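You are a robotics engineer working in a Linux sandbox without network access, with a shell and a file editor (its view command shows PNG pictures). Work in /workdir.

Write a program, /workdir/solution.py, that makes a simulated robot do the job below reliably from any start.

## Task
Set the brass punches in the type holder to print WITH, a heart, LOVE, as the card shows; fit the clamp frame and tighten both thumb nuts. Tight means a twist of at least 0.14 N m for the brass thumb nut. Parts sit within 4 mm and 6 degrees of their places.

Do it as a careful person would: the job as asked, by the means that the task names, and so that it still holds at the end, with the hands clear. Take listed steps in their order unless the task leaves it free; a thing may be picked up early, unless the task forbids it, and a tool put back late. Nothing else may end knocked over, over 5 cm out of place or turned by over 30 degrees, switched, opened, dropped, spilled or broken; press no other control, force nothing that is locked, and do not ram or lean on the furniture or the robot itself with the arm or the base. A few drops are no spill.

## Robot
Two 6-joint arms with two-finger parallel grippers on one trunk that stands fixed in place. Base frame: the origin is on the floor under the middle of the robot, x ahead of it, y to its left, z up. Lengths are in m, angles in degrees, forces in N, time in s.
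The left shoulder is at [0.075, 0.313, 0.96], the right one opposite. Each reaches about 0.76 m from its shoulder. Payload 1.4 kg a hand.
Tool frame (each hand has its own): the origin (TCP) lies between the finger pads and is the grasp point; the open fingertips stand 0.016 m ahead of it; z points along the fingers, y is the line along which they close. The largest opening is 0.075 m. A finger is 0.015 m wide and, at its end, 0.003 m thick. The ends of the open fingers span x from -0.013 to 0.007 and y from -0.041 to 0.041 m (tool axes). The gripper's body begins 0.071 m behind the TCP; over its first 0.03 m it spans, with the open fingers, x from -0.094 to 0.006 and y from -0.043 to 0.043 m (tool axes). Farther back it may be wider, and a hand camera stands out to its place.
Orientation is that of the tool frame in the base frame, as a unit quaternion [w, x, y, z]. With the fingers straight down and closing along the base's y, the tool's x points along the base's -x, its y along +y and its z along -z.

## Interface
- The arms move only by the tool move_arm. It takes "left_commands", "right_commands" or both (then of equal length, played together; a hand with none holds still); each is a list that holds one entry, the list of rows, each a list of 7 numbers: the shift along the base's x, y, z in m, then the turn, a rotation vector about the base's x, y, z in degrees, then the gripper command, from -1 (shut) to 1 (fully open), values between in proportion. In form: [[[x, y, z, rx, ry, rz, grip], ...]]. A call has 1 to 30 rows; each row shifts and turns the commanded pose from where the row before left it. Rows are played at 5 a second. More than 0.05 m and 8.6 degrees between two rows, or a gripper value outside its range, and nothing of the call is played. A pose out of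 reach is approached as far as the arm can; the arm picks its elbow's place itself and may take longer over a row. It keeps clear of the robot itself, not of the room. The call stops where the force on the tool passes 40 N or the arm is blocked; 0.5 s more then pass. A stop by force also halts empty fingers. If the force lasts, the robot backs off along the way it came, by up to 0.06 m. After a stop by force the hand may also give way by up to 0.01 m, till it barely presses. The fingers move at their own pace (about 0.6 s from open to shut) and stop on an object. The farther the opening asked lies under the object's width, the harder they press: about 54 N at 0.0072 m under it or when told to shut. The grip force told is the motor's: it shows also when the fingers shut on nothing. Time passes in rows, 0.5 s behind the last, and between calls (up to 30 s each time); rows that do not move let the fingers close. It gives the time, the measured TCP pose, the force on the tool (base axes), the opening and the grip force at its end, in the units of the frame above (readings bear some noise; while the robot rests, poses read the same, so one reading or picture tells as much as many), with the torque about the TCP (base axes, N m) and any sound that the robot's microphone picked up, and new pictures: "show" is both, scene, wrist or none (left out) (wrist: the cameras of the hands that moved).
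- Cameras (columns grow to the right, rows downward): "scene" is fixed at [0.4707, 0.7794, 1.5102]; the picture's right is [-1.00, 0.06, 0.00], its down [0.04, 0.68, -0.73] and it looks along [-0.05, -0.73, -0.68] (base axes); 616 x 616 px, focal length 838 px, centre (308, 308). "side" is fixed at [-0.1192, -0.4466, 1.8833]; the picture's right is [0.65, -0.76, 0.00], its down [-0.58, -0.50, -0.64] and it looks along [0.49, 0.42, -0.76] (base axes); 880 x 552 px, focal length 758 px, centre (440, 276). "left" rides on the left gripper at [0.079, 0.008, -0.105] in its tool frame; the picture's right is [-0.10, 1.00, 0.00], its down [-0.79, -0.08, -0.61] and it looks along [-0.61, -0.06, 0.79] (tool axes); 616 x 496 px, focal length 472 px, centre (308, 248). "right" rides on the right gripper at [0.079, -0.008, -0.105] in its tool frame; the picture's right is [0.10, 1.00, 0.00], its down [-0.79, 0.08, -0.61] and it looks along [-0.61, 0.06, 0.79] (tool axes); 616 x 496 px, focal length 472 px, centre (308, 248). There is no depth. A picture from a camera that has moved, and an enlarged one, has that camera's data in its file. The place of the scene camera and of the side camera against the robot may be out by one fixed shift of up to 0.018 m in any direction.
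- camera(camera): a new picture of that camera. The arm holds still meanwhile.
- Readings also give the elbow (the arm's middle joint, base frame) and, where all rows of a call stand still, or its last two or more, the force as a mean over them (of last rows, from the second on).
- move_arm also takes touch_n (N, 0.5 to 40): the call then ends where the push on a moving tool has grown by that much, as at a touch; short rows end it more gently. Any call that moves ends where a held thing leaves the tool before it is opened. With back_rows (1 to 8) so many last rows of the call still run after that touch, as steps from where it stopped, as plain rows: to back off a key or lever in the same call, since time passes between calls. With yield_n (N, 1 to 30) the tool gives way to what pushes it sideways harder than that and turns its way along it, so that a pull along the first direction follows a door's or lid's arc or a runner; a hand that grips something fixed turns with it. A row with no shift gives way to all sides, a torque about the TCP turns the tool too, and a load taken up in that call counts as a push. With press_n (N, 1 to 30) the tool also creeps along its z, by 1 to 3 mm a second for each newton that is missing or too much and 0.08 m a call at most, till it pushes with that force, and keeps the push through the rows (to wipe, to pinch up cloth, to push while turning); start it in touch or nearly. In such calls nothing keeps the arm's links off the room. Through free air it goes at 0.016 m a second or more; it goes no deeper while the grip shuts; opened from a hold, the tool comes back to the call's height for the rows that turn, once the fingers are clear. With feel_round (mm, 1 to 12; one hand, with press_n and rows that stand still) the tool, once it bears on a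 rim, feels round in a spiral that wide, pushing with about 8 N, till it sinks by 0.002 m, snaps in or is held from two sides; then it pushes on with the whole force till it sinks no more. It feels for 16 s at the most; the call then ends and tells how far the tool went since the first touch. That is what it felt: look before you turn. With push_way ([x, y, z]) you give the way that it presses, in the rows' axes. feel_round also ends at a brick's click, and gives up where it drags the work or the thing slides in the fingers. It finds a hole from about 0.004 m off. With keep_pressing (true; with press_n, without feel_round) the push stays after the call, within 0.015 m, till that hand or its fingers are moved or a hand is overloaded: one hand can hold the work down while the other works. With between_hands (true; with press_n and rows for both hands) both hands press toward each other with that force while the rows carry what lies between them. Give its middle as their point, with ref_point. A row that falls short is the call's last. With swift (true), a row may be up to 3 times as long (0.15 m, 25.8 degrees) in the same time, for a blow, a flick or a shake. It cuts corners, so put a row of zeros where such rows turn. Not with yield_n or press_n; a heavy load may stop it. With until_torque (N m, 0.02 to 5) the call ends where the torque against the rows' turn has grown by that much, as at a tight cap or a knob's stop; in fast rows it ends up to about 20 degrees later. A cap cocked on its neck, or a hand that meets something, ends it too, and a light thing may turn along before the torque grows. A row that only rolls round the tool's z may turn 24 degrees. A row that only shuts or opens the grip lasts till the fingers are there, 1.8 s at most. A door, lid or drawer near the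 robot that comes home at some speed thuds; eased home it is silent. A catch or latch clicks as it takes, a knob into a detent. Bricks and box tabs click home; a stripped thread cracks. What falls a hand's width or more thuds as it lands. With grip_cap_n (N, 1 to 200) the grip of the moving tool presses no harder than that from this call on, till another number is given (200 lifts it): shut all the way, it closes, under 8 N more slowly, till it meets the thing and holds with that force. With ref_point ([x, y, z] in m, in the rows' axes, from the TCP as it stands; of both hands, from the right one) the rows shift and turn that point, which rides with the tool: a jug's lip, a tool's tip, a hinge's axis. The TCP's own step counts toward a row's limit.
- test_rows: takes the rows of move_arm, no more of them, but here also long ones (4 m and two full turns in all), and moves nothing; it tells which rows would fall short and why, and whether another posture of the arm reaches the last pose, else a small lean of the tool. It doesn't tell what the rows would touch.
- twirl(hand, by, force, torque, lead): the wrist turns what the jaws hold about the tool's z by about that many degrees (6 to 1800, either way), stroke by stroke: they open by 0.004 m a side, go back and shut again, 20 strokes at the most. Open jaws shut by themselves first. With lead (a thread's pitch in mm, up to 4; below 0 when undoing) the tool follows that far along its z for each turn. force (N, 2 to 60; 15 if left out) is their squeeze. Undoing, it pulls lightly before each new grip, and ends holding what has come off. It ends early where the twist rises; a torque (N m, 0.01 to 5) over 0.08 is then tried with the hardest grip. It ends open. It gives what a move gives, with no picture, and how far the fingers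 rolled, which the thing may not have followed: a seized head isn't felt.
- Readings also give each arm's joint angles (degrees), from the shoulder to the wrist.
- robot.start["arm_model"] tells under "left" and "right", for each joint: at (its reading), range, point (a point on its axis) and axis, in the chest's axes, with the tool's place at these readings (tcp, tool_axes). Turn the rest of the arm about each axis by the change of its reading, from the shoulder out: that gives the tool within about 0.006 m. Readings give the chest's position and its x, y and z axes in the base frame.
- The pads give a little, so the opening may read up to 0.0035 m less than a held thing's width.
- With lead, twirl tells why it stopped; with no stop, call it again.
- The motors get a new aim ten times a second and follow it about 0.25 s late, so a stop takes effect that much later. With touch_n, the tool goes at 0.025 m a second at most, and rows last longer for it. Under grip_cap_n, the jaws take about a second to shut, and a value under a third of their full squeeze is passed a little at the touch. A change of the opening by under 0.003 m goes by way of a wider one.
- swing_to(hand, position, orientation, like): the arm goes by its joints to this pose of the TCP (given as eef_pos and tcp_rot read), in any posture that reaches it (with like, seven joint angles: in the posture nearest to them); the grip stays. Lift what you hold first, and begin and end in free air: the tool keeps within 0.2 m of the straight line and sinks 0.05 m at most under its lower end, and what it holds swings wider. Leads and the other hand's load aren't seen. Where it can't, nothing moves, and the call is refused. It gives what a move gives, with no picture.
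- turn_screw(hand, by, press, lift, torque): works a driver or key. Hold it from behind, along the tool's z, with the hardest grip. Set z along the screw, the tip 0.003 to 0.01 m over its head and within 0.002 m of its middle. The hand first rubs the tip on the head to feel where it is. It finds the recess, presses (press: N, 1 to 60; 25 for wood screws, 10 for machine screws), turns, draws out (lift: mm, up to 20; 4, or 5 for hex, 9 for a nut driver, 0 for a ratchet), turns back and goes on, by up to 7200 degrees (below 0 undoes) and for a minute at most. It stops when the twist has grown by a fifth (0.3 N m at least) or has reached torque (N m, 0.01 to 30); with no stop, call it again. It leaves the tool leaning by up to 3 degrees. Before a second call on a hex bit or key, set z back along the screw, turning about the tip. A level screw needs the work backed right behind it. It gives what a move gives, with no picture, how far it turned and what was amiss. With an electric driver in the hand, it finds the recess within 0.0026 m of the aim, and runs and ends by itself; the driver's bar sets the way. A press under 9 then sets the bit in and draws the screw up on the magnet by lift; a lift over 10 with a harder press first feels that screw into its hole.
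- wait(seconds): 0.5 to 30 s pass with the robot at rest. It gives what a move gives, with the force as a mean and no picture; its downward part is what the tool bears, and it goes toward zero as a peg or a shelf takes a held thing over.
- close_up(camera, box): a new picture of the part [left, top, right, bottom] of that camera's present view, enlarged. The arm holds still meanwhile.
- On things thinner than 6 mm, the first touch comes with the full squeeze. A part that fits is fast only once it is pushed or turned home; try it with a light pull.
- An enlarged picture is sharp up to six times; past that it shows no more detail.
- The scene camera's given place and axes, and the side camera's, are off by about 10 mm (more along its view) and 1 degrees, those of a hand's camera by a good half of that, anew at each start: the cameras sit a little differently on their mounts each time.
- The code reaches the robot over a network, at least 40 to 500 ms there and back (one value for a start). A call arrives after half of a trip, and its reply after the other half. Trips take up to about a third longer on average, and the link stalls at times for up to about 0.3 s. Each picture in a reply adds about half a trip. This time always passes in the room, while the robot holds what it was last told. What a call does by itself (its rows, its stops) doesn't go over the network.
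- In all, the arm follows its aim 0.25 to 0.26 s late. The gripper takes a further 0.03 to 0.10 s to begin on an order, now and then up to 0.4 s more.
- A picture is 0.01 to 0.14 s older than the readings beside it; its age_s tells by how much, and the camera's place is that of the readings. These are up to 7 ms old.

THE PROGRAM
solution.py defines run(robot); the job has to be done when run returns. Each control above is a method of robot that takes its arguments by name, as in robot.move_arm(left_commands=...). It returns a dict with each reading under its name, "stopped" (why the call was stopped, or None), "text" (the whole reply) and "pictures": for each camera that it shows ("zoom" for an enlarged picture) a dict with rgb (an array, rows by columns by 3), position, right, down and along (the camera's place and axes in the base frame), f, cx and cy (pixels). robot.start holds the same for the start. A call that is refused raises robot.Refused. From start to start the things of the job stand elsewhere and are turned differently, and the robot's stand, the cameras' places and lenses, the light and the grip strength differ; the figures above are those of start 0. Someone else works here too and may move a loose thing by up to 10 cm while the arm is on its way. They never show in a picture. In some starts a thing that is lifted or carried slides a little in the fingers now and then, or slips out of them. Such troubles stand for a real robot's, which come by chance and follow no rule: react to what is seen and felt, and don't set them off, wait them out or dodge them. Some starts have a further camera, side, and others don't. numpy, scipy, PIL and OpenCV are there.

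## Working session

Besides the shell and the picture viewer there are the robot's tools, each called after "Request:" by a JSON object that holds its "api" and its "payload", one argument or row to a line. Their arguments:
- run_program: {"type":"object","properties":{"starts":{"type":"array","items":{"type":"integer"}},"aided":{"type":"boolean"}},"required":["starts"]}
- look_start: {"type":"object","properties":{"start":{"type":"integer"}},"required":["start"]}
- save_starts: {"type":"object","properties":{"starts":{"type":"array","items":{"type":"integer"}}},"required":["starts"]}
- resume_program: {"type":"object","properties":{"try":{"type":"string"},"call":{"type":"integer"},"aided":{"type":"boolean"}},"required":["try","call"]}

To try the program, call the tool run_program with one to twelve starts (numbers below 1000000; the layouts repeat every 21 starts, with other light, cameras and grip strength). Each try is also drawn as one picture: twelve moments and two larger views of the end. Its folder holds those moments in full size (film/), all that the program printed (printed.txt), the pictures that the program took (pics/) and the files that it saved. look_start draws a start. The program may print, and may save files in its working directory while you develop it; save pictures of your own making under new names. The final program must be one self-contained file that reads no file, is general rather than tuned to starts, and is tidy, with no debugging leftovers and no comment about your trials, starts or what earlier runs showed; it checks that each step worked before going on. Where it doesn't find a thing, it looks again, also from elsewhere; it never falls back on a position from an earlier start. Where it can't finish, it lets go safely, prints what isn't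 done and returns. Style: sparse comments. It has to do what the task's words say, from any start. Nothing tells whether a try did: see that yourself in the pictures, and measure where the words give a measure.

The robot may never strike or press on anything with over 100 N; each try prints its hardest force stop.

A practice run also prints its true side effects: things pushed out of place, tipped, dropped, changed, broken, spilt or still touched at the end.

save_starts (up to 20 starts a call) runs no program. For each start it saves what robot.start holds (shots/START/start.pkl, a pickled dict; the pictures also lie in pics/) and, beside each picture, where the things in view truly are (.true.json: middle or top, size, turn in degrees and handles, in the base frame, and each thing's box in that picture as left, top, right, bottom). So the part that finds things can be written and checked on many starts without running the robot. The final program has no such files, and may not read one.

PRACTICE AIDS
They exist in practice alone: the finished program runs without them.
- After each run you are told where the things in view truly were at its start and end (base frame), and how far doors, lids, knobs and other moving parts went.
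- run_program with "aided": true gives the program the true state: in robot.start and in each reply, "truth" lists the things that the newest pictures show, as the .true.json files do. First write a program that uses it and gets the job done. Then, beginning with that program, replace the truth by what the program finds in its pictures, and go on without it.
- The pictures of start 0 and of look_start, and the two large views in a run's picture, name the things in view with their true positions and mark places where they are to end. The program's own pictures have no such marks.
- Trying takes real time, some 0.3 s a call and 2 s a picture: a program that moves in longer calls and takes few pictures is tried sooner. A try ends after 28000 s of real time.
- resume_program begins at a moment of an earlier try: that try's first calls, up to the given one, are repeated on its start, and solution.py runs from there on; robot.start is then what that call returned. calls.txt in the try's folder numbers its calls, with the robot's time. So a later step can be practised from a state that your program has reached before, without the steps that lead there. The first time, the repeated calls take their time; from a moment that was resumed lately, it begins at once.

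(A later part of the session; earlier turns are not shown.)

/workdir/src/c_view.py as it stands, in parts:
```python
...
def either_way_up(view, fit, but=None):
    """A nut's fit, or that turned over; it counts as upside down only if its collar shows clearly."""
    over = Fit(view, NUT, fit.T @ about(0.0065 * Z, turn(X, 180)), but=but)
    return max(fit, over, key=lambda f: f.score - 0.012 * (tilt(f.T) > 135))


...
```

```bash
cd /workdir && cat src/g_plan.py; cat dev/jobtail.py dev/y2.py dev/tail.py
```

```text
# ---------------------------------------------------------------- grasps

HOVER, SHUT = 0.04, 0.004
GRASP = [("pick", float, (4, 4)), ("hold", float, (4, 4)), ("width", float), ("cost", float), ("kind", int)]
TIP = A([(6, 0, 16), (-4.5, 0, 16)]) * MM
PAD = A([p for p in grid(np.arange(-27, 6.1, 1.5), [0], np.arange(-8, 16.1, 1.5)) if p[0] > 0.95 * p[2] - 20]) * MM
OUTPOSTS = np.r_[grid([-4, 6], [-18, 18], [16]), grid([-31, -12], [-23, 23], [-12]),
                 grid([-94, -43], [-43, 0, 43], [-61]), grid([62, 96], [-24, 0, 24], [-87, -125])] * MM


def tips_at(x, y, z, yaw, lean=0.0):
    """The tool with its tips over a place (in mm), their lower corner at that height."""
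    T = tool_at((0, 0, 0), yaw, lean)
    corners = apply(T, TIP)
    return pose(A([x, y, z]) * MM - [*corners.mean(0)[:2], corners[:, 2].min()]) @ T


PUSHERS = A([tips_at(0, 0, 2.5, yaw, lean) for yaw, lean in grid(range(0, 360, 30), [-24, 0, 18, 30, 42])])


def pad_grasps(frame, leans, heights, half, low, high):
    """Tools that close along a frame's y, their leans, and the points of their pads that lie on a face there."""
    choices = grid(leans, np.arange(-9, 10, 3) * MM, heights * MM)
    tools = tool_at(np.c_[choices[:, 1], 0 * choices[:, 1], choices[:, 2]], 0, choices[:, 0]) @ shift(-MM, 0, -0.011)
    x, _, z = np.moveaxis(apply(tools, PAD), -1, 0)
    area = 2.25 * ((abs(x) < half) & (z > low) & (z < high)).sum(1)
    return frame @ tools, choices[:, 0], 0.4 * ramp(area, 150, 40) + 8 * abs(choices[:, 1]), area > 40


def punch_grasps(shape):
    """By the flanks or the sides of its body, or, for one that lies, from end to end."""
    a, grasps = width_of(shape) / 2, []
    for yaw, half, width in ((0, a, 0.018), (180, a, 0.018), (90, 0.009, 2 * a), (270, 0.009, 2 * a)):
        tools, leans, costs, firm = pad_grasps(turn(Z, yaw), np.arange(-174, 181, 6), np.arange(2.5, 24, 3),
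                                               half, 0, 0.022)
        x, _, z = np.moveaxis(apply(tools, PAD), -1, 0)
        firm &= ~((abs(x) < half + 0.0015) & (z < 0.008)).any(1) | (yaw % 180 > 0)
        grasps += [(tools[k], tools[k], width, costs[k], 1000 * yaw + leans[k]) for k in np.flatnonzero(firm)]
    for yaw, half, depth in ((0, a, 0.007), (180, a, 0.007), (90, 0.007, a), (270, 0.007, a)):
        tools, leans, costs, firm = pad_grasps(shift(z=0.012) @ turn(Z, yaw) @ turn(X, 90), np.arange(-42, 43, 6),
                                               np.arange(-8.5, 3, 2), half, -depth, depth)
        grasps += [(tools[k], tools[k], 0.024, costs[k] + 0.2, 1000 * (yaw + 1) + leans[k])
                   for k in np.flatnonzero(firm)]
    return grasps


def nut_grasps():
    """Across its knurl: from above, or from any side for one that has tipped over."""
    grasps = []
    for yaw in range(0, 360, 20):
        grasps += [(tips_at(0, 0, 2.2, yaw, lean),) * 2 + (0.0218, 0, 1000 * yaw + lean) for lean in range(-24, 43, 12)]
        tools, leans, costs, firm = pad_grasps(turn(Z, yaw), np.r_[-174:-47:6, 48:181:6], np.arange(3.5, 10, 3),
                                               0.005, 0.002, 0.011)
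        grasps += [(tools[k], tools[k], 0.0218, costs[k], 1000 * yaw + leans[k]) for k in np.flatnonzero(firm)]
    return grasps


def holder_grasps():
    """Over its whole width, or by its nearer wall with the hand leaning outward."""
    grasps = []
    for kind, (yaw, lean) in enumerate(grid([0, 180], [-24, -12, 0, 12, 24, 36])):
        grasps.append((tips_at(0, 0, 3, yaw, lean),) * 2 + (0.048, 0, kind))
        for slant in range(0, 36, 5):
            at = shift(0, -0.0185, 0.0116 - 0.007 * np.sin(np.radians(slant)))
            grasps.append((at @ turn(X, slant) @ tips_at(0, 0, 0, yaw, lean), tips_at(0, -18.7, 10.5, yaw, lean),
                           0.0105, 0.4 + abs(lean) / 40 + slant / 100, 100 + kind))
    return grasps


def frame_grasps():
    """Across its width: with the tips past its lower face, or, if it lies flat, only with their ends."""
    grasps = []
    for x, yaw, lean in grid([-24, 0, 24], [0, 180], range(-24, 43, 6)):
        for slant, z, cost in ((0, -2, 0), (5, -0.5, 0.25), (9, -0.5, 0.45), (0, 1.6, 0.6 + abs(x) / 60)):
            tool = shift(0, 0.022, z * MM) @ turn(X, slant) @ tips_at(x if yaw else -x, -22, 0, yaw, lean)
            grasps.append((tool, tool, 0.044, cost + (24 - x) / 120, len(grasps)))
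    return grasps


@functools.lru_cache(None)
def grasps_of(shape):
    if shape.kind is HOLDER:
        grasps = holder_grasps()
    elif shape.kind is FRAME:
        grasps = frame_grasps()
    elif shape is NUT:
        grasps = nut_grasps()
    else:
        grasps = punch_grasps(shape)
    return np.rec.array(grasps, GRASP)


@functools.lru_cache(None)
def fitting_grasps(shape):
    """Upright grasps for the holder; a punch juts out past the fingers toward its neighbour."""
    if shape is NUT:
        return grasps_of(NUT)[grasps_of(NUT).hold[:, 2, 2] < -0.999]
    tool = tips_at(width_of(shape) / 2 / MM - 8.2, 0, 9.5, 180)
    flips = (0, 180) if shape in [PUNCHES[k] for k in "IHO"] else (0,)
    return np.rec.array([(turn(Z, flip) @ tool,) * 2 + (0.018, 0, -1 - flip) for flip in flips], GRASP)


def slanted(thing, grasps, angles):
    """The same grasps, also taken askew: the thing turns as the fingers shut."""
    sets = [grasps.copy() for _ in angles]
    for each, angle in zip(sets, angles):
        each.pick = inv(thing.T) @ about(thing.middle, turn(Z, angle)) @ thing.T @ grasps.pick
        each.cost += abs(angle) / 25
    return np.concatenate(sets).view(np.recarray)


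def grounded(shape, T, floor=TABLE):
    T = T.copy()
    T[..., 2, 3] += floor - apply(T, shape.corners)[..., 2].min(-1)
    return T


def clears_table(poses):
    corners = np.r_[TIP, A([(-94, 0, -61), (96, 0, -87), (96, 0, -125), (0, -43, -61), (0, 43, -61)]) * MM]
    return (apply(poses, corners)[..., 2] - A([1.5, 1.5, 6, 8, 8, 6, 6]) * MM).min(-1) > TABLE


def strain(arm, poses):
    """The cost of holding the hand so: endless beyond reach or in the table."""
    margin = np.minimum(arm.reach(poses), arm.reach(poses @ shift(z=-HOVER)))
    cost = 0.3 * ramp(margin, 14, 0) + 0.15 * ((180 - tilt(poses)) / 45) ** 2 + 0.4 * arm.stretch(poses) ** 2
    return np.where((margin > 0.5) & clears_table(poses), cost, np.inf)


# ---------------------------------------------------------------- plans

Plan = collections.namedtuple("Plan", "cost arm grasp spread release")


class Planner:
    def __init__(self, world):
        self.world, self.bench = world, None
        self.failures = collections.Counter()

    def crowding(self, thing, tool, width, spread, least=0.0012):
        """The cost of what stands near the hand as it comes to a pose and shuts."""
        way = A([tool @ shift(z=-back) for back in (0, 0.012, 0.025, HOVER)])
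        P = np.r_[apply(way, gripper(round(spread / MM)).skin).reshape(-1, 3),
                  apply(tool, gripper(round(width / MM)).skin)]
        room = self.world.room(P, [thing], 0.008).min()
        return 0.6 * ramp(room, 0.007, 0) ** 2 if room > least and P[:, 2].min() > TABLE - 0.002 + least else np.inf

    def approach(self, thing, grasp, T):
        """The cost of a grasp among the neighbours, and the opening to come with."""
        body = thing.shape.solids[-1] if small(thing) else A([[0, 0, 0]])
        span = max(grasp.width, 2 * abs(apply(inv(grasp.pick), body)[:, 1]).max() * small(thing))
        return min((self.crowding(thing, T @ grasp.pick, grasp.width, span + gap) + cost, span + gap)
                   for gap, cost in ((0.012, 0), (0.007, 0.2)))

    def holds(self, arm, thing, grasps):
        """The best usable grasp of each kind, best first."""
        costs, best, tries = grasps.cost + strain(arm, thing.T @ grasps.pick), {}, collections.Counter()
        for k in np.argsort(costs)[:np.isfinite(costs).sum()]:
            kind = grasps.kind[k]
            if tries[kind] < 10 and costs[k] < best.get(kind, [np.inf])[0] - 0.05:
                tries[kind] += 1
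                cost, spread = self.approach(thing, grasps[k], thing.T)
                if costs[k] + cost < best.get(kind, [np.inf])[0]:
                    best[kind] = Plan(costs[k] + cost, arm, grasps[k], spread, None)
        plans = [p._replace(cost=p.cost + self.failures[thing, arm, p.grasp.kind]) for p in best.values()]
        return sorted(plans, key=lambda p: p.cost)

    def spots(self, thing):
        """Free places on the table and their costs."""
        world = self.world
        P = grid(np.arange(0.25, 0.68, 0.011), np.arange(-0.6, 0.5, 0.011), [TABLE + 0.003])
        room = np.min([world.room(P, [thing], 0.05), world.lookup(world.to_clutter, P) - 0.005,
                       world.lookup(world.to_edge, P) + 0.006, self.bench.distance(P) - 0.006], 0)
        cost = 0.5 * ramp(room, 0.045, 0.02) + 0.6 * norm(P - place(self.bench.T), axis=1)
        return P[room > 0.026], cost[room > 0.026]

    def prospects(self, thing, poses):
        """About how many moves a thing will still need from each of some poses that are alike in tilt."""
        arms = self.world.arms
        if tilt(poses[0]) > 45:
            grasps = grasps_of(thing.shape)
            upright = np.any([clears_table(self.rocked(thing, flat(0, 0), grasps, share) @ grasps.hold)
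                              for share in (-1, 1)], 0)
            grasps = grasps[upright & clears_table(poses[0] @ grasps.hold)]
            holds = grasps.hold[np.unique(grasps.kind, return_index=True)[1]]
            return np.min([3.2 + self.awkward(thing, arm, poses @ G) for arm in arms.values() for G in holds] +
                          [4.5 + 2 * poses[:, 0, 3]], 0)
        flips = (0,) if thing.named or thing.shape is NUT else (0, 180)
        beyond = np.maximum(norm((place(poses) - SHOULDER["right"])[:, :2], axis=1) - 0.45, 0)
        holds = fitting_grasps(thing.shape).hold[::1 + 3 * (thing.shape is NUT)]
        return np.mean([np.min([self.awkward(thing, arms["right"], poses @ turn(Z, flip) @ G) for G in holds] +
                               [1.2 + 2 * beyond], 0) for flip in flips], 0)

    def awkward(self, thing, arm, tools):
        """Strain, and a rough measure of crowding, for many poses of the hand."""
        costs = strain(arm, tools)
        usable = np.isfinite(costs)
        if usable.any():
            room = self.world.room(apply(tools[usable], OUTPOSTS), [thing], 0.01).min(-1)
            costs[usable] += np.where(room > 0.003, 0.3 * ramp(room, 0.01, 0.003), np.inf)
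        return costs

    @staticmethod
    def rocked(thing, poses, grasps, share):
        """Poses tipped about the closing axis by a share of the angle from which the thing surely falls back."""
        axis = grasps.hold[..., :3, 1]
        half_base = np.where(abs(axis[..., 1]) > 0.5, width_of(thing.shape) / 2, 0.013)
        limit = 0.66 * np.degrees(np.arctan(half_base / 0.0103))
        return grounded(thing.shape, poses @ pose(R=rot(share * limit[..., None] * axis)))

    def shuttle(self, thing):
        """The best move of a small thing to a place from which it is easier to fit."""
        spots, costs = self.spots(thing)
        if not len(spots):
            return None
        order = np.argsort(costs)
        handy = order[norm((spots[order] - SHOULDER["right"])[:, :2], axis=1) < 0.51]
        keep = np.unique(np.r_[order[:25], order[::len(order) // 40 + 1], handy[:15], handy[::len(handy) // 40 + 1]])
        yaws = np.arange(0, 360, 15)
        upright = (pose(spots[keep])[:, None] @ turn(Z, yaws)).reshape(-1, 4, 4)
        faces, options = [upright], []
        lying = [pose(R=thing.T[:3, :3])] * int(tilt(thing.T) > 65)
        if tilt(thing.T) > 135:
            lying = turn(X, A([1, -1]) * (90 if thing.shape is NUT else 104))
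        faces += [upright @ face @ pose(-thing.shape.middle) for face in lying]
        holds = [plan for arm in self.world.arms.values() for plan in self.holds(
            arm, thing, slanted(thing, grasps_of(thing.shape), (0, -12, 12, -24, 24) if thing.shape.glyph else (0,)))]
        for landings in (grounded(thing.shape, face) for face in faces):
            values = self.prospects(thing, landings) + np.repeat(costs[keep], len(yaws))
            shares = (0, -0.5, 0.5, -0.75, 0.75, -1, 1) if tilt(thing.T) - tilt(landings[0]) > 45 else (0,)
            for plan, share in ((plan, share) for plan in holds for share in shares):
                if clears_table(self.rocked(thing, landings[0], plan.grasp, share) @ plan.grasp.hold):
                    poses = self.rocked(thing, landings, plan.grasp, share)
                    totals = plan.cost + values + strain(plan.arm, poses @ plan.grasp.hold) + 0.3 * share ** 2
                    options += [plan._replace(cost=totals[k], release=poses[k]) for k in np.argsort(totals)[:80:2]]
        return self.cheapest(thing, options)

    def nudge(self, thing):
        """The best push with shut fingers, for a thing that cannot be gripped where it lies."""
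        world, options = self.world, []
        foot = thing.middle * [1, 1, 0] + apply(thing.T, thing.shape.corners)[:, 2].min() * Z
        but = [thing] + [t for t in world.things if t.distance(foot - 0.002 * Z) < 0]
        for way, arm in itertools.product(circle(0, 1, 0, 24), world.arms.values()):
            track = thing.middle + np.outer(np.linspace(0, 0.036, 7), way)
            room, bare = world.room(track, but), world.lookup(np.minimum(world.to_edge, world.to_clutter), track)
            if room.min() > min(room[0], 0.016) - 0.002 and bare.min() > min(bare[0], 0.03) - 0.003:
                tools, push = pose(foot - 0.025 * way) @ PUSHERS, pose(0.043 * way)
                far = max(norm((track[-1] - SHOULDER[arm.side])[:2]) - 0.5, 0)
                costs = strain(arm, tools) + strain(arm, push @ tools) + 20 * far - 30 * room[-1]
                options += [(cost, arm, tool, push) for cost, tool in zip(costs, tools) if np.isfinite(cost)]
        for cost, arm, tool, push in sorted(options, key=lambda option: option[0]):
            stages = (None, tool), (thing, pose(place(push) / 2) @ tool), (thing, push @ tool)
            if all(np.isfinite(self.crowding(touched, T, SHUT, SHUT)) for touched, T in stages):
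                return Plan(cost, arm, np.rec.array([(inv(thing.T) @ tool,) * 2 + (SHUT, 0, 0)], GRASP)[0], SHUT, push)
        return None

    def cheapest(self, thing, options):
        best = None
        for plan in sorted(options, key=lambda p: p.cost)[:1500]:
            if plan.cost >= (best.cost - 0.03 if best else np.inf):
                break
            width = plan.grasp.width
            cost = plan.cost + self.crowding(thing, plan.release @ plan.grasp.hold, width, width + 0.01)
            if cost < (best.cost if best else np.inf):
                best = plan._replace(cost=cost)
        return best

    def transfers(self, thing, goals):
        """For each goal of a large thing the cost of the best way to bring it there, and those ways."""
        holds = [plan for arm in self.world.arms.values() for plan in self.holds(arm, thing, grasps_of(thing.shape))]
        costs = [plan.cost + strain(plan.arm, goals @ plan.grasp.hold) for plan in holds]
        return holds, A(costs).reshape(len(holds), len(goals))

    def transfer(self, thing, goal):
        holds, costs = self.transfers(thing, goal[None])
        return self.cheapest(thing, [plan._replace(cost=cost, release=goal) for plan, (cost,) in zip(holds, costs)])

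    def in_the_way(self, poses, margin=0.028):
        """The loose small things, and which of them a holder at each pose would crowd."""
        loose = [t for t in self.world.map.things if small(t)]
        local = apply(inv(poses), A([t.middle for t in loose]).reshape(-1, 3))
        return loose, norm(np.maximum(abs(local[..., :2]) - [0.113, 0.024], 0), axis=-1) < margin

    def choose_bench(self):
        """Picks the place where the holder is worked on: in upright reach of the right hand."""
        world, holder, frame = self.world, self.world.holder, self.world.get(FRAME)
        choices = grid(np.arange(0.26, 0.56, 0.006), np.arange(-0.56, 0.05, 0.012), range(-114, -65, 6))
        poses = np.r_[[holder.T], pose(np.c_[choices[:, :2], np.full(len(choices), TABLE)]) @ turn(Z, choices[:, 2])]
        cost = abs(heading(poses[:, :3, 0]) + 90) / 120 - poses[:, 1, 3]
        cost[0] = -1 - holder.T[1, 3] if holder.floor else np.inf
        for x, yaw in ((-62, 180), (62, 180), *grid([-STUD, STUD], [90, 30, 150])):
            tools = poses @ tips_at(x, 0, 20, 0) @ turn(Z, -yaw)
            cost += strain(world.arms["right"], tools) / 3
        keep = np.isfinite(cost)
        poses, cost = poses[keep], cost[keep]
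        rim_points = apply(poses, dotted(rim(113, 24, 3), 12)[0])
        movable = [t for t in world.things if small(t) or t is holder]
        room = np.minimum(world.room(rim_points, movable, 0.04), world.lookup(world.to_clutter, rim_points)).min(1)
        edge = world.lookup(world.to_edge, rim_points * 0.8 + 0.2 * place(poses)[:, None]).min(1)
        sweep = apply(poses, np.concatenate([circle(x, 103, 98, 24) for x in (-STUD, STUD)]) * MM)
        cost += 1.5 * ramp(room, 0.025, 0.008) + 2 * ramp(room, 0.01, 0.004) + ramp(edge, 0.03, 0.005)
        cost += 0.7 * self.in_the_way(poses)[1].sum(1)
        cost += np.where((room > 0.004) & (edge > 0.006) & (world.room(sweep).min(1) > 0), 0, np.inf)
        order = np.argsort(cost)[:min(600, np.isfinite(cost).sum())]
        poses, cost = poses[order], cost[order]
        moved = norm(place(poses) - place(holder.T), axis=1) > 1e-6
        cost += moved * np.minimum(self.transfers(holder, poses)[1].min(0, initial=5), 5)
        if frame:
            cost += np.minimum(self.transfers(frame, poses @ shift(z=0.02))[1].min(0, initial=5), 5)
        if not len(poses):
            raise Trouble("there is no room for the holder within reach")
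        self.bench = Thing(HOLDER, poses[cost.argmin()])
        return cost.min()


import io
JOB=[]; CK={}
ALL={**NAME,SET_HOLDER:'setholder',CLAMPED_HOLDER:'clamped'}; SHAPES={id(k):v for k,v in ALL.items()}
def freeze(job):
    class P(pickle.Pickler):
        def persistent_id(s,o):
            if isinstance(o,Shape) and id(o) in SHAPES: return SHAPES.get(id(o),'x')
            if isinstance(o,Spy): return 'robot'
            if isinstance(o,type) and o.__name__ in CLASSES: return 'cls'+o.__name__
    b=io.BytesIO(); P(b).dump(job); return b.getvalue()
CLASSES={c.__name__:c for c in (Job,World,Map,Arm,Planner,Thing,Fit,Plan,Shape)}
def thaw(data,robot):
    class U(pickle.Unpickler):
        def persistent_load(s,k): return robot if k=='robot' else CLASSES[k[3:]] if k.startswith('cls') else {v:q for q,v in ALL.items()}.get(k)
    return U(io.BytesIO(data)).load()
def gs(p,t): return '%s lean %.0f slant %.0f w%.1f sp%.0f k%d c%.2f'%(p.arm.side,180-tilt(t.T@p.grasp.pick),norm(rotvec(p.grasp.pick@inv(p.grasp.hold))),p.grasp.width*1e3,p.spread*1e3,p.grasp.kind,p.cost)
LIMIT=[3000]
class Enough(Exception): pass
def checkpoint(job):
    if NOW[0]>LIMIT[0]: raise Enough()
    job.world.last_fit=None; CK[BASE[0]+len(LOG)]=freeze(job); say('CK',BASE[0]+len(LOG))
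BASE=[0]
wrap(Job,'step',before=checkpoint)
wrap(Job,'take',before=lambda s,t,p: say('TAKE',nm(t),ps(t.T),gs(p,t),'' if p.release is None else '-> '+ps(p.release)),after=lambda r,s,t,p: say('  took' if r else '  NOT TAKEN','op',p.arm.opening*1e3))
wrap(Job,'nudge',before=lambda s,t,p: say('NUDGE',nm(t),ps(t.T),gs(p,t),mm(place(p.release))),after=lambda r,s,t,p: say('  nudged',ps(t.T)))
wrap(Job,'check_hold',before=lambda s,a,v: setattr(s,'_ih',a.in_hand),after=lambda r,s,a,v: say('  hold',r,'d',mm(place(a.in_hand)-place(s._ih)),rotvec(a.in_hand@inv(s._ih)).round(1),'sup',s.world.last_fit.support,'let',float(s.world.last_fit.letter),'sh',s.world.last_fit.share))
wrap(Job,'set_punch',before=lambda s,p,h: say('SET',nm(p)),after=lambda r,s,p,h: say('  set',nm(p),ps(s.world.fitted[p]) if p in s.world.fitted else 'FAILED '+ps(inv(h.T)@p.T)))
wrap(Job,'recover',before=lambda s,a: say('SLIPPED/RECOVER',a.side,nm(a.held),'op',a.opening*1e3))
wrap(Trouble,'__init__',before=lambda s,*a: say('TROUBLE',*a))
wrap(World,'survey',before=lambda s,*a: say('SURVEY'))
wrap(Job,'put_back',before=lambda s: say('PUT BACK'))
wrap(Job,'confirm_frame',after=lambda r,s,a,f,h: say('  frame',s.world.clamped,ps(inv(h.T)@s.world.last_fit.T),s.world.last_fit.support))
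wrap(Planner,'choose_bench',after=lambda r,s: say('BENCH',ps(s.bench.T),r))
def _rel(a):
    h=a.world.holder
    return '' if not (a.held and h and h.distance(place(a.pose))<.04) else 'in holder %s %s'%(mm(place(inv(h.T)@a.pose@a.in_hand)),rotvec(inv(h.T)@a.pose@a.in_hand).round(1))
wrap(Arm,'go',before=lambda a,T,*x,**k: setattr(a,'_n',len(LOG)),after=lambda r,a,T,*x,**k: say('    go',r,'n',len(LOG)-a._n,'err',mm(place(a.pose)-place(T)),'%.1f'%norm(rotvec(a.pose@inv(T))),'F',a.force.round(),_rel(a)))
wrap(Arm,'push',after=lambda r,a,*d,**k: say('    push',mm(d[0]),len(d),'F',a.force.round(),_rel(a)))
def finish():
    pickle.dump(CK,open('ck.pkl','wb'))
def resumed(robot,run,call):
    job=thaw(pickle.load(open('/workdir/runs/%s/ck.pkl'%run,'rb'))[call],robot); BASE[0]=call; WORLD.append(job.world)
    job.__dict__.setdefault('twists',collections.Counter()); job.__dict__.setdefault('misses',collections.Counter())
    for a in job.world.arms.values():
        a.ahead=a.ahead if len(getattr(a,'ahead',[]))==6 else STILL
        if a.side+'_eef_pos' in robot.start: a.note(robot.start)
    return job
wrap(Job,'check_row',after=lambda r,s,h: say('  row',len(s.row),h.shape is SET_HOLDER))
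def truth(word):
    T=next((r[2]['truth'] for r in LOG[::-1] if r[2].get('truth')),[])
    return [(t['name'],t.get('centre'),t.get('yaw'),t.get('tilt')) for t in T if word in t['name']]
def _nutsay(r,s,h,stud):
    w=s.world; f=w.last_fit
    say('  NUT',stud,r,'holder',ps(h.T),'fit',mm(place(inv(h.T)@f.T)),'sup',f.support,'tw',s.twists[stud],[t[1:3] for t in truth('nut') if t[1][2]>.775])
wrap(Job,'sight_nut',after=_nutsay)
def _fol(r,a,poses,*x,**k):
    if 'until_torque' in k or (a.held and a.held.shape is NUT and len(poses)==1 and x==(0.003,)): say('    follow',k,r['stopped'],'err',mm(place(a.pose)-place(poses[-1])),'left %.0f'%norm(rotvec(a.pose@inv(poses[-1]))),'F',a.force.round(),r[a.side+'_moment'],'op',a.opening*1e3,_rel(a))
wrap(Arm,'follow',after=_fol)

def truerow():
    T=next((r[2]['truth'] for r in LOG[::-1] if r[2].get('truth')),[]); h=[t for t in T if 'holder' in t['name']]
    if not h: return ''
    a=np.radians(h[0]['yaw']); u=A([np.cos(a),np.sin(a),0])*-np.sign(np.sin(a)); c=A(h[0]['centre'])
    x=sorted([(A(t['centre'])-c)@u for t in T if 'punch' in t['name'] and abs((A(t['centre'])-c)@u)<.07 and abs(np.cross(A(t['centre'])-c,u)[2])<.01],reverse=True)[:9]
    return '%s %s'%(mm(A(x)-PACKED[:len(x)]).round(),h[0]['centre'][:2])
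wrap(Job,'close_row',before=lambda s,a,h: setattr(s,'_tr',truerow()),after=lambda r,s,a,h: say('  SHOVE %.1f'%((r-PACKED[len(s.row)])*1e3),s._tr,'->',truerow()))
_run=run
def main(robot):
    try: _run(robot)
    finally: finish()
run=guarded(main)


# ================================================================ development only
import pickle, time, traceback
np.set_printoptions(linewidth=200,suppress=True,precision=4)
NAME={v:k for k,v in PUNCHES.items()}; NAME.update({STRAY_FRAME:'stray',NUT:'nut',HOLDER:'holder',FRAME:'frame',BOARD:'board',CARD:'card',REST:'rest'})
LOG=[]; LINES=[]; NPIC=[0]; NOW=[0.]
def say(*a):
    LINES.append('%3d p%-3d %5.0f '%(len(LOG),NPIC[0],NOW[0])+' '.join(('%.2f'%x if isinstance(x,(float,np.floating)) else str(x)) for x in a))
def mm(v): return np.round(np.asarray(v)*1e3,1)
def nm(t): return NAME.get(t.shape.kind,'?')+('' if t.named or t.shape.glyph is None else '?')
def ps(T): return '%s yaw %.1f tilt %.1f'%(mm(place(T)),heading(T[:3,0]),tilt(T))
class Spy:
    def __init__(s,r): s.r=r; s.start=r.start; s.Refused=r.Refused
    def __getattr__(s,n):
        def call(**k):
            try: r=getattr(s.r,n)(**k)
            except s.Refused as e: LOG.append((n,k,{'refused':str(e)})); say('REFUSED',n,str(e)[:200]); raise
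            LOG.append((n,k,{a:({c:{x:y for x,y in p.items() if x!='rgb'} for c,p in b.items()} if a=='pictures' else b) for a,b in r.items()}))
            NPIC[0]+=len(r.get('pictures') or {}); NOW[0]=r.get('t',NOW[0])
            ex=[l for l in r['text'].split('\n') if l.strip() and not l.startswith(('t:','left_','right_','chest','zoom','The picture')) and 'joints allow' not in l and n not in('close_up','camera')]
            if ex or r.get('stopped'): say('   ##',n,r.get('stopped'),[e[:420] for e in ex if not e.startswith("stopped")])
            return r
        return call
def wrap(cls,name,before=None,after=None):
    f=getattr(cls,name)
    def g(*a,**k):
        if before: before(*a,**k)
        r=f(*a,**k)
        if after: after(r,*a,**k)
        return r
    setattr(cls,name,g)
WORLD=[]
_best=best_of
def best_of(fits):
    f=_best(fits)
    if WORLD: WORLD[-1].last_fit=f
    return f
wrap(World,'__init__',after=lambda r,s,*a: WORLD.append(s))
wrap(World,'record',before=lambda s,v,t,f: setattr(s,'_was',(t.T.copy(),t in s.map.things)),after=lambda r,s,v,t,f: (f.shape.radius>.03 or not s._was[1] or norm(place(t.T)-place(s._was[0]))>.001) and say('  saw' if s._was[1] else '  NEW',v.name[0],nm(t),ps(t.T),'d',mm(place(t.T)-place(s._was[0])),'sup',f.support,'tint',f.tint,'let',float(f.letter),'sh',f.share))
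wrap(World,'track',after=lambda r,s,v,t,least=0: r or least or say('  miss',v.name[0],nm(t)))
wrap(World,'calibrate',after=lambda r,s,a: say('mount',a.side,mm(place(a.mount)-place(a.given_mount)),rotvec(a.mount@inv(a.given_mount)).round(2)))
def dump():
    w=WORLD[-1]
    for t in w.map.things: say('MAP',nm(t),ps(t.T))
    for h in SHOULDER:
        e=w.map.of(h); say(h,'dq',np.degrees(e[:6]).round(1),'sag',(e[6:12]*1e3).round(1),'shift',mm(e[18:21]),'cam',np.degrees(e[21:24]).round(2),'foot',mm(e[24:27]),np.degrees(e[27:29]).round(1),'link',mm(e[30:]))
def guarded(main):
    def run(robot):
        t0=time.process_time()
        try: main(Spy(robot))
        except Exception: print(traceback.format_exc()[-900:]); say(traceback.format_exc())
        finally:
            if WORLD: dump()
            if getattr(robot,'replay',False) is not True:
                open('trace.txt','w').write('\n'.join(LINES)+'\n'); pickle.dump((LOG,{k:v for k,v in robot.start.items()}),open('log.pkl','wb')); pickle.dump(SNAP,open('snap.pkl','wb'))
            print('calls',len(LOG),'pics',NPIC[0],'t',NOW[0],'cpu %.0f'%(time.process_time()-t0))
    return run
SNAP={}
def snap(v,extra=()):
    w=WORLD[-1]; w.aim(v)
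    SNAP[v.index]=dict(camera=v.camera,name=v.name,white=w.white[v.name],hand=v.hand and (v.hand.T,v.opening),things=[(NAME.get(t.shape.kind),t.T.copy()) for t in v.things],extra=[(NAME.get(t.shape.kind),t.T.copy()) for t in extra])
def _viewed(v,s,*a,**k): v.index=NPIC[0]; snap(v)
wrap(World,'view',after=_viewed)
wrap(World,'scan',after=lambda v,s,*a,**k: snap(v))
wrap(World,'measure',after=lambda r,s,v,*a,**k: snap(v,[s.last_fit]))
```

```bash
cd /workdir && sed -i 's/f.score - 0.012 \* (tilt(f.T) > 135)/f.score - 0.004 * (tilt(f.T) > 135)/' src/c_view.py && cat dev/p1.py dev/p5.py; cat dev/t9.py; awk 'length>120{print FILENAME": "FNR": "length}' src/*.py; sed -n 295,326p src/c_view.py; sed -n 1,75p src/f_world.py
```

```text
"offline planner test on the true layouts"
import sys; sys.path[:0]=['/workdir/dev']
from dv import *
KEY={'type holder':HOLDER,'clamp frame':FRAME,'brass thumb nut':NUT,'type board':BOARD,'setting card':CARD,'heart punch':PUNCHES['heart']}
KEY.update({'letter %s punch'%k.lower():v for k,v in PUNCHES.items()})
def layout(s,seed=0):
    rng=np.random.default_rng(seed+s); L={}
    for f in [f for q in (s,) for f in glob.glob('/workdir/shots/%d/pics/*.true.json'%q)]:
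        for t in json.load(open(f))['things']: L[next((k for k in L if k[0]==t['name'] and (k[0]!='brass thumb nut' or norm(A(k[1])-t['centre'])<.02)),(t['name'],tuple(t['centre'])))]=t
    class R: start=pickle.load(open('/workdir/shots/%d/start.pkl'%s,'rb'))
    w=World(R)
    for t in L.values():
        sh=KEY.get(t['name'])
        if not sh: continue
        c=A(t['centre']); yaw=t['yaw']
        if sh in (HOLDER,FRAME): yaw=yaw%180-180
        R_=rot(yaw*Z)
        if t['tilt']>20: R_=rot(rng.uniform(0,360)*Z)@rot(t['tilt']*(X if t['tilt']>95 else Y))
        T=grounded(sh,pose(c-R_@sh.middle,R_),max(TABLE,t['foot_top_z'][0]))
        th=Thing(sh,T); th.named=t['tilt']<60; w.map.put(th,T)
        if sh is FRAME: w.rest=Thing(REST,T@shift(z=-.012))
    n=w.get(PUNCHES['N']); b=w.get(BOARD)
    if not b and n: w.map.put(Thing(BOARD,None),flat(n.T[0,3],n.T[1,3]+.019,90))
    b=w.get(BOARD)
    if not b: w.map.put(Thing(BOARD,None),flat(w.get(HOLDER).T[0,3]-.06,w.get(HOLDER).T[1,3]+.22,90)); b=w.get(BOARD)
    bx,by=b.T[:2,3]
    for k,d in (('N',(0,-.019)),('F',(.062,-.02)),('A',(.06,.055))):
        if not w.get(PUNCHES[k]): th=Thing(PUNCHES[k],None); th.named=True; w.map.put(th,flat(bx+d[0],by+d[1],90,.768))
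    for t in w.things:
        if small(t) and tilt(t.T)>20:
            c=t.middle; Ts=[about(c,turn(Z,a))@t.T for a in rng.uniform(0,360,40)]
            r=[w.room(apply(T,t.shape.dots[0]),[t]).min() for T in Ts]
            t.T=Ts[int(np.argmax(np.minimum(r,0.0005)))]
    if not w.get(CARD): w.map.put(Thing(CARD,None),flat(bx+.06,by-.44,-90))
    cx,cy=np.meshgrid(*(CORNER[k]+CELL*np.arange(CELLS[1-k]) for k in (0,1)))
    w.to_edge=np.clip(np.minimum(cx-(bx-.135),cy-(by-.55)),0,1); w.to_clutter=np.clip(bx+.15-cx,0,1)
    return w
def gs(p,t): 
    T=t.T@p.grasp.pick; return '%s%.0f°%s'%(p.arm.side[0],180-tilt(T),'' if abs(p.grasp.pick-p.grasp.hold).max()<1e-6 else 's%.0f'%norm(rotvec(p.grasp.pick@inv(p.grasp.hold))))
def do_shuttle(pl,t,out):
    p=pl.shuttle(t)
    if not p and tilt(t.T)>20:
        q=pl.nudge(t)
        if q:
            out.append('push'+gs(q,t)+'@%.0f'%heading(place(q.release))); t.T=pose(.8*place(q.release))@about(t.middle,turn(Z,np.random.uniform(-30,30)))@t.T; return True
    if not p: out.append('NONE'); return False
    out.append(gs(p,t)+'(%.1f)'%p.cost); T=p.release
    if tilt(T)<45: T=flat(*T[:2,3],heading(T[:3,0])); t.named=True
    elif tilt(T)>100: T=grounded(t.shape,flat(*T[:2,3],heading(T[:3,0]))@turn(X,104*np.sign(T[2,1])))
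    t.T=T; return True
if __name__=='__main__':
  for s in map(int,sys.argv[1:]):
    w=layout(s)
    if not w: print(s,'no board'); continue
    pl=Planner(w); t0=time.time(); out=[]
    try: c=pl.choose_bench()
    except Exception as e: print(s,'BENCH',repr(e)); continue
    h=w.get(HOLDER); B=pl.bench.T
    out.append('b(%.2f %.2f) bench %.3f %.3f %.0f c%.1f'%(*w.get(BOARD).T[:2,3],*B[:2,3],heading(B[:3,0]),c))
    loose,m=pl.in_the_way(B[None])
    for t,k in zip(loose,m[0]):
        if k: out.append('clear '+NAME[t.shape]); do_shuttle(pl,t,out)
    if B is not h.T and norm(B-h.T)>1e-5:
        p=pl.transfer(h,B); out.append('HOLDER '+(gs(p,h)+' w%.0f'%(p.grasp.width*1e3) if p else 'NONE')); h.T=B
    todo=[t for k in ROW for t in w.things if t.shape is PUNCHES[k]]+[t for t in w.things if t.shape is NUT]
    for t in todo:
        out.append('|'+NAME[t.shape]+('' if tilt(t.T)<20 else '/%.0f'%tilt(t.T)))
        for k in range(4):
            if (t.named or t.shape is NUT) and tilt(t.T)<15 and pl.holds(w.arms['right'],t,fitting_grasps(t.shape)): w.map.remove(t); break
            if not do_shuttle(pl,t,out): break
        else: out.append('STUCK')
    f=w.get(FRAME); p=pl.transfer(f,B@shift(z=.026)); out.append('FRAME '+(gs(p,f)+'(%.1f)'%p.cost if p else 'NONE'))
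    print(s,len(todo),' '.join(out),'%.0fs'%(time.time()-t0),flush=True)
import sys; sys.path[:0]=['/workdir/dev']
from p2 import *
for s in map(int,sys.argv[1:]):
    w=layout(s); pl=Planner(w); rng=np.random.default_rng(s); pl.choose_bench()
    for t in list(w.map.things):
        if t.shape.glyph and NAME[t.shape] in ROW: w.map.remove(t)
    loose,m=pl.in_the_way(pl.bench.T[None])
    for t,k in zip(loose,m[0]):
        if k: w.map.remove(t)
    w.holder.T=pl.bench.T; t=next((t for t in w.map.things if t.shape is NUT),None)
    for n in range(3*bool(t)):
        while True:
            p=place(pl.bench.T)+[rng.uniform(-.03,.12),rng.uniform(-.15,.15),0]
            t.T=grounded(NUT,pose(p)@turn(Z,rng.uniform(0,360))@turn(X,90)@turn(Z,rng.uniform(0,360)))
            if w.room(apply(t.T,NUT.dots[0]),[t]).min()>0 and w.lookup(w.to_edge,p)>.01: break
        out=[]; t0=time.time(); res='LOOP'
        for _ in range(5):
            P=pl.holds(w.arms['right'],t,fitting_grasps(NUT)) if tilt(t.T)<14 else []
            if P and P[0].cost<1: res='ok'; break
            if not do_shuttle(pl,t,out): res='NONE'; break
        print(s,mm(p[:2]).round(),res,*out,'%.1fs'%(time.time()-t0),flush=True)
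import sys; sys.path[:0]=['/workdir/dev']
import ov,glob,edge2,types
from dv import *
mode=sys.argv[1]
def fake(things):
    w=World.__new__(World); w.map=Map(); w.arms={'left':1,'right':1}; w.fitted={}; w.rest=None; w.aim=lambda v:v; w.base=HOLDER; w.surveys=1
    for t in things:
        if t.shape is not REST: w.map.put(t,t.T)
    return w
if mode=='edge':
  for run in sorted(glob.glob('/workdir/runs/03[245]_start*'))[::2]:
    run=run.split('/')[-1]; V=edge2.views(run); th=V[-1].things; w=fake(th); w.chart_table(V)
    LOG,st=pickle.load(open('/workdir/runs/%s/log.pkl'%run,'rb')); T={}
    for r in [st]+[l[2] for l in LOG[:45]]:
        for t in r.get('truth') or []: T[t['name']]=t
    H=[t for t in th if t.shape is HOLDER][0]; off=H.T[:2,3]-T['type holder']['centre'][:2]
    b=A(T['type board']['centre'][:2]); nom=A([.418,.468,.518,.568]); b[0]=nom[abs(nom-b[0]).argmin()]
    P=A([b+off+[-.138+.03,y] for y in (-.4,-.2,0,.15)]+[b+off+[-.05,-.528+.03]])
    print(run,(w.lookup(w.to_edge,P)*1e3).round(),flush=True)
if mode=='nut':
  for run in sys.argv[2:]:
    S=pickle.load(open('/workdir/runs/%s/snap.pkl'%run,'rb')); D=[]
    for k in S:
        if k>260 or not any(n=='nut' for n,T in S[k]['things']): continue
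        if k>45 and k%3 and run!='035_start1031': continue
        v=ov.load(run,k)
        for t in v.things:
            if t.shape is NUT and t.middle[2]<.772 and v.inside(t.middle,40) and v.share(t)>.7 and v.scale(t.middle)>1500:
                f=refit(v,NUT,[t.T],.008,t,np.repeat([.05,.2],3))
                if f.support<.55: continue
                o=Fit(v,NUT,f.T@about(.0065*Z,turn(X,180)),but=t); D.append((k,int(v.scale(t.middle)),round((o.score-f.score)*1e3)))
    print(run,len(D),sorted(D,key=lambda d:-d[2])[:9],flush=True)
if mode=='frame':
    v=ov.load('035_start1035',124); h=[t for t in v.things if t.shape.kind is HOLDER][0]; w=fake([]); f=Thing(FRAME,h.T@shift(z=FRAME_SEAT*MM))
    for fr in (ROCKING,LOOSE):
        T=w.measure(v,f,f.T@HUNG,fr,h.T[:3,:3]); print(None if T is None else (place(inv(h.T)@T)*1e3,rotvec(inv(h.T)@T)))
if mode=='holder':
    for k in range(32,50):
        v=ov.load('035_start1024',k)
        if v.name=='scene' or v.f>500: continue
        w=fake(v.things); got=[]; w.record=lambda v,t,f: got.append(f); t0=time.time(); w.seek_large(v,HOLDER,True)
        print(k,v.name,[(place(f.T).round(3),tilt(f.T).round(),round(f.support,2),round(f.tint,2),round(f.share,2)) for f in got],'%.1fs'%(time.time()-t0),flush=True)
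if mode=='stud':
    for run,ks in (('035_start1031',(221,225,226,227,228)),('035_start1029',(132,135,144,145,146,148,150))):
      for k in ks:
        v=ov.load(run,k); h=[t for t in v.things if t.shape.kind is HOLDER][0]
        for stud in (STUD,-STUD):
            at=h.T@shift(stud*MM)
            if not v.inside(place(at)+.03*Z,30): continue
            nut=next((t for t in v.things if small(t) and norm((t.middle-place(at))[:2])<.012),None)
            poses=at@shift(z=THREAD_START*MM),at@shift(z=(NUT_SEAT+11)*MM)@turn(X,180)
            f=either_way_up(v,best_of(refit(v,NUT,[T],.008,nut,ON_STUD) for T in poses),nut)
            print(run,k,stud,believable(f),'tilt %.0f sup %.2f tint %.2f sh %.2f'%(tilt(f.T),f.support,f.tint,f.share),((f.middle-place(at))*1e3).round(1))
src/c_view.py: 286: 123
src/f_world.py: 280: 121
src/h_job.py: 449: 122
              ([23 * (X + Y), 23 * (X - Y), 60 * X, 60 * Y, 180 * X], 360))
    for tilts, turns in stages:
        if believable(best) and best.support > 0.62 and (best.shape is NUT or best.letter > 0.88 or tilt(best.T) > 75):
            break
        found = search(view, punch_guesses(at, tilts, turns), at, radius, MM)[:14]
        fits = sorted((Fit(view, shape, T, letter=False) for _, shape, T in found), key=lambda f: -f.score)
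        best = best_of([best] + [name_punch(view, fit) for fit in fits[:2]])
    return best


def refit(view, shape, poses, radius, but, freedom):
    """The best fit of a shape within a radius of some poses that share a place."""
    cell = np.clip(radius / 40, MM, 3 * MM)
    found = search(view, [(shape, T) for T in poses], apply(poses[0], shape.middle), radius, cell)
    starts = [pose(view.eye + (place(T) - view.eye) * k, T[:3, :3]) for _, _, T in found[:2 + 2 * (radius > 0.05)]
              for k in ((0.97, 1, 1.03) if freedom[2] > 0.007 and shape.radius > 0.05 else (1,))]
    starts += poses[:1] + by_letter(view, shape, poses[0], but)
    return best_of(Fit(view, shape, T, 2 * cell, but, freedom=freedom) for T in starts)


def find_fingers(view, opening):
    """Fits the dark fingertips in a view whose camera is given in the tool's frame."""
    shape = gripper(opening)
    P, pieces = shape.dots
    across = unit(np.cross(P - view.eye, pieces)) * np.sign(P[:, 1:2]) * 0.0012
    offsets = grid(*[np.arange(-0.0165, 0.017, 0.0015)] * 3)
    shade = blur(np.sqrt(view.light), 1.5)
    outside, inside = (sample(shade, view.project(offsets[:, None] + (P + k * across)[::2])) for k in (1, -1))
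    best = offsets[(outside - inside).mean(1).argmax()]
    return Fit(view, shape, pose(best), freedom=np.repeat([0.05, 0.008], 3))


# ---------------------------------------------------------------- finding and keeping track of things

# height over the table, headings, and the support and colour that a fit needs
LARGE = {BOARD: (0, range(-45, 136, 4), 0.65, 0.8), FRAME: (0.012, range(-130, -49, 3), 0.62, 0.58),
         HOLDER: (0, range(-130, -49, 3), 0.52, 0.55), CARD: (0, range(-120, -59, 4), 0.52, 0.25)}
ASTRAY = {STRAY_FRAME: (0.005, range(-180, 0, 3), 0.66, 0.6), HOLDER: (0.008, range(-130, -49, 3), 0.7, 0.55)}
LOOKOUTS = (40, 0.36, 22), (12, 0.36, 25), (-12, 0.34, 25), (-5, 0.26, 0), (40, 0.27, 0)
LOOSE = np.repeat([0.004, 0.15], 3)
PINCHED, ROCKING = A([[0.003, 0.001, 0.002, 0.002, 0.1, 0.005], [0.003, 0.003, 0.003, 0.003, 0.05, 0.03]])
CELL, CORNER, CELLS = 0.005, A([0.2, -0.7]), (281, 131)


def gap_between(shape, T0, T1):
    return norm(apply(T0, shape.corners) - apply(T1, shape.corners), axis=1).max()


def small(thing):
    return thing.shape.radius < 0.03


class World:
    def __init__(self, robot):
        self.robot, self.map, self.clock = robot, Map(), 0.0
        self.arms = {side: Arm(self, side) for side in SHOULDER}
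        self.white, self.dull, self.fitted = {}, collections.defaultdict(list), {}
        self.base, self.rest, self.surveys = HOLDER, None, 0
        self.to_edge = self.to_clutter = np.ones(CELLS, np.float32)

    @property
    def holder(self):
        return self.get(HOLDER)

    @property
    def clamped(self):
        return self.base is CLAMPED_HOLDER

    @property
    def things(self):
        """What lies loose, the frame's rest, and the parts that ride on the holder."""
        holder = self.holder
        for part, seat in self.fitted.items() if holder else ():
            part.T = holder.T @ seat
        return self.map.things + [self.rest] * bool(self.rest) + list(self.fitted) * bool(holder)

    def get(self, shape):
        return next((t for t in self.map.things if t.shape.kind is shape and (t.named or not small(t))), None)

    def complete(self):
        return all(map(self.get, LARGE)) and sum(map(small, self.map.things)) >= len(PUNCHES) + 2

    def aim(self, lens):
        """Gives a lens the best present estimate of its pose."""
        lens.things, arm = self.things, self.arms.get(lens.name)
        if not arm:
            lens.camera = nudged(lens.given, self.map.of("scene"))
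            return lens
        tool = self.map.tool(arm.side, lens.given @ inv(arm.given_mount))
        lens.camera = tool @ pose(R=rot(np.degrees(self.map.of(arm.side)[CAMERA_TURN]))) @ arm.mount
        lens.hand = Thing(gripper(round(lens.opening / MM, 1)), tool)
        if arm.held:
            arm.held.T = tool @ arm.in_hand
            lens.things = self.things + [arm.held]
        return lens

    def view(self, camera, whole=None, around=None, half=0.05):
        if whole is None:
            picture = self.robot.camera(camera=camera)["pictures"][camera]
        else:
            reach_px = whole.size / whole.size[0] * np.clip(half * whole.scale(around), 52, 300)
            middle = np.clip(whole.project(around), reach_px, whole.size - reach_px)
            box = [int(c) for c in (*(middle - reach_px), *(middle + reach_px))]
            picture = self.robot.close_up(camera=camera, box=box)["pictures"]["zoom"]
        view = View(picture, self.white.setdefault(camera, table_white(np.asarray(picture["rgb"]))))
        view.name, view.given = camera, view.camera
        if camera in self.arms:
```

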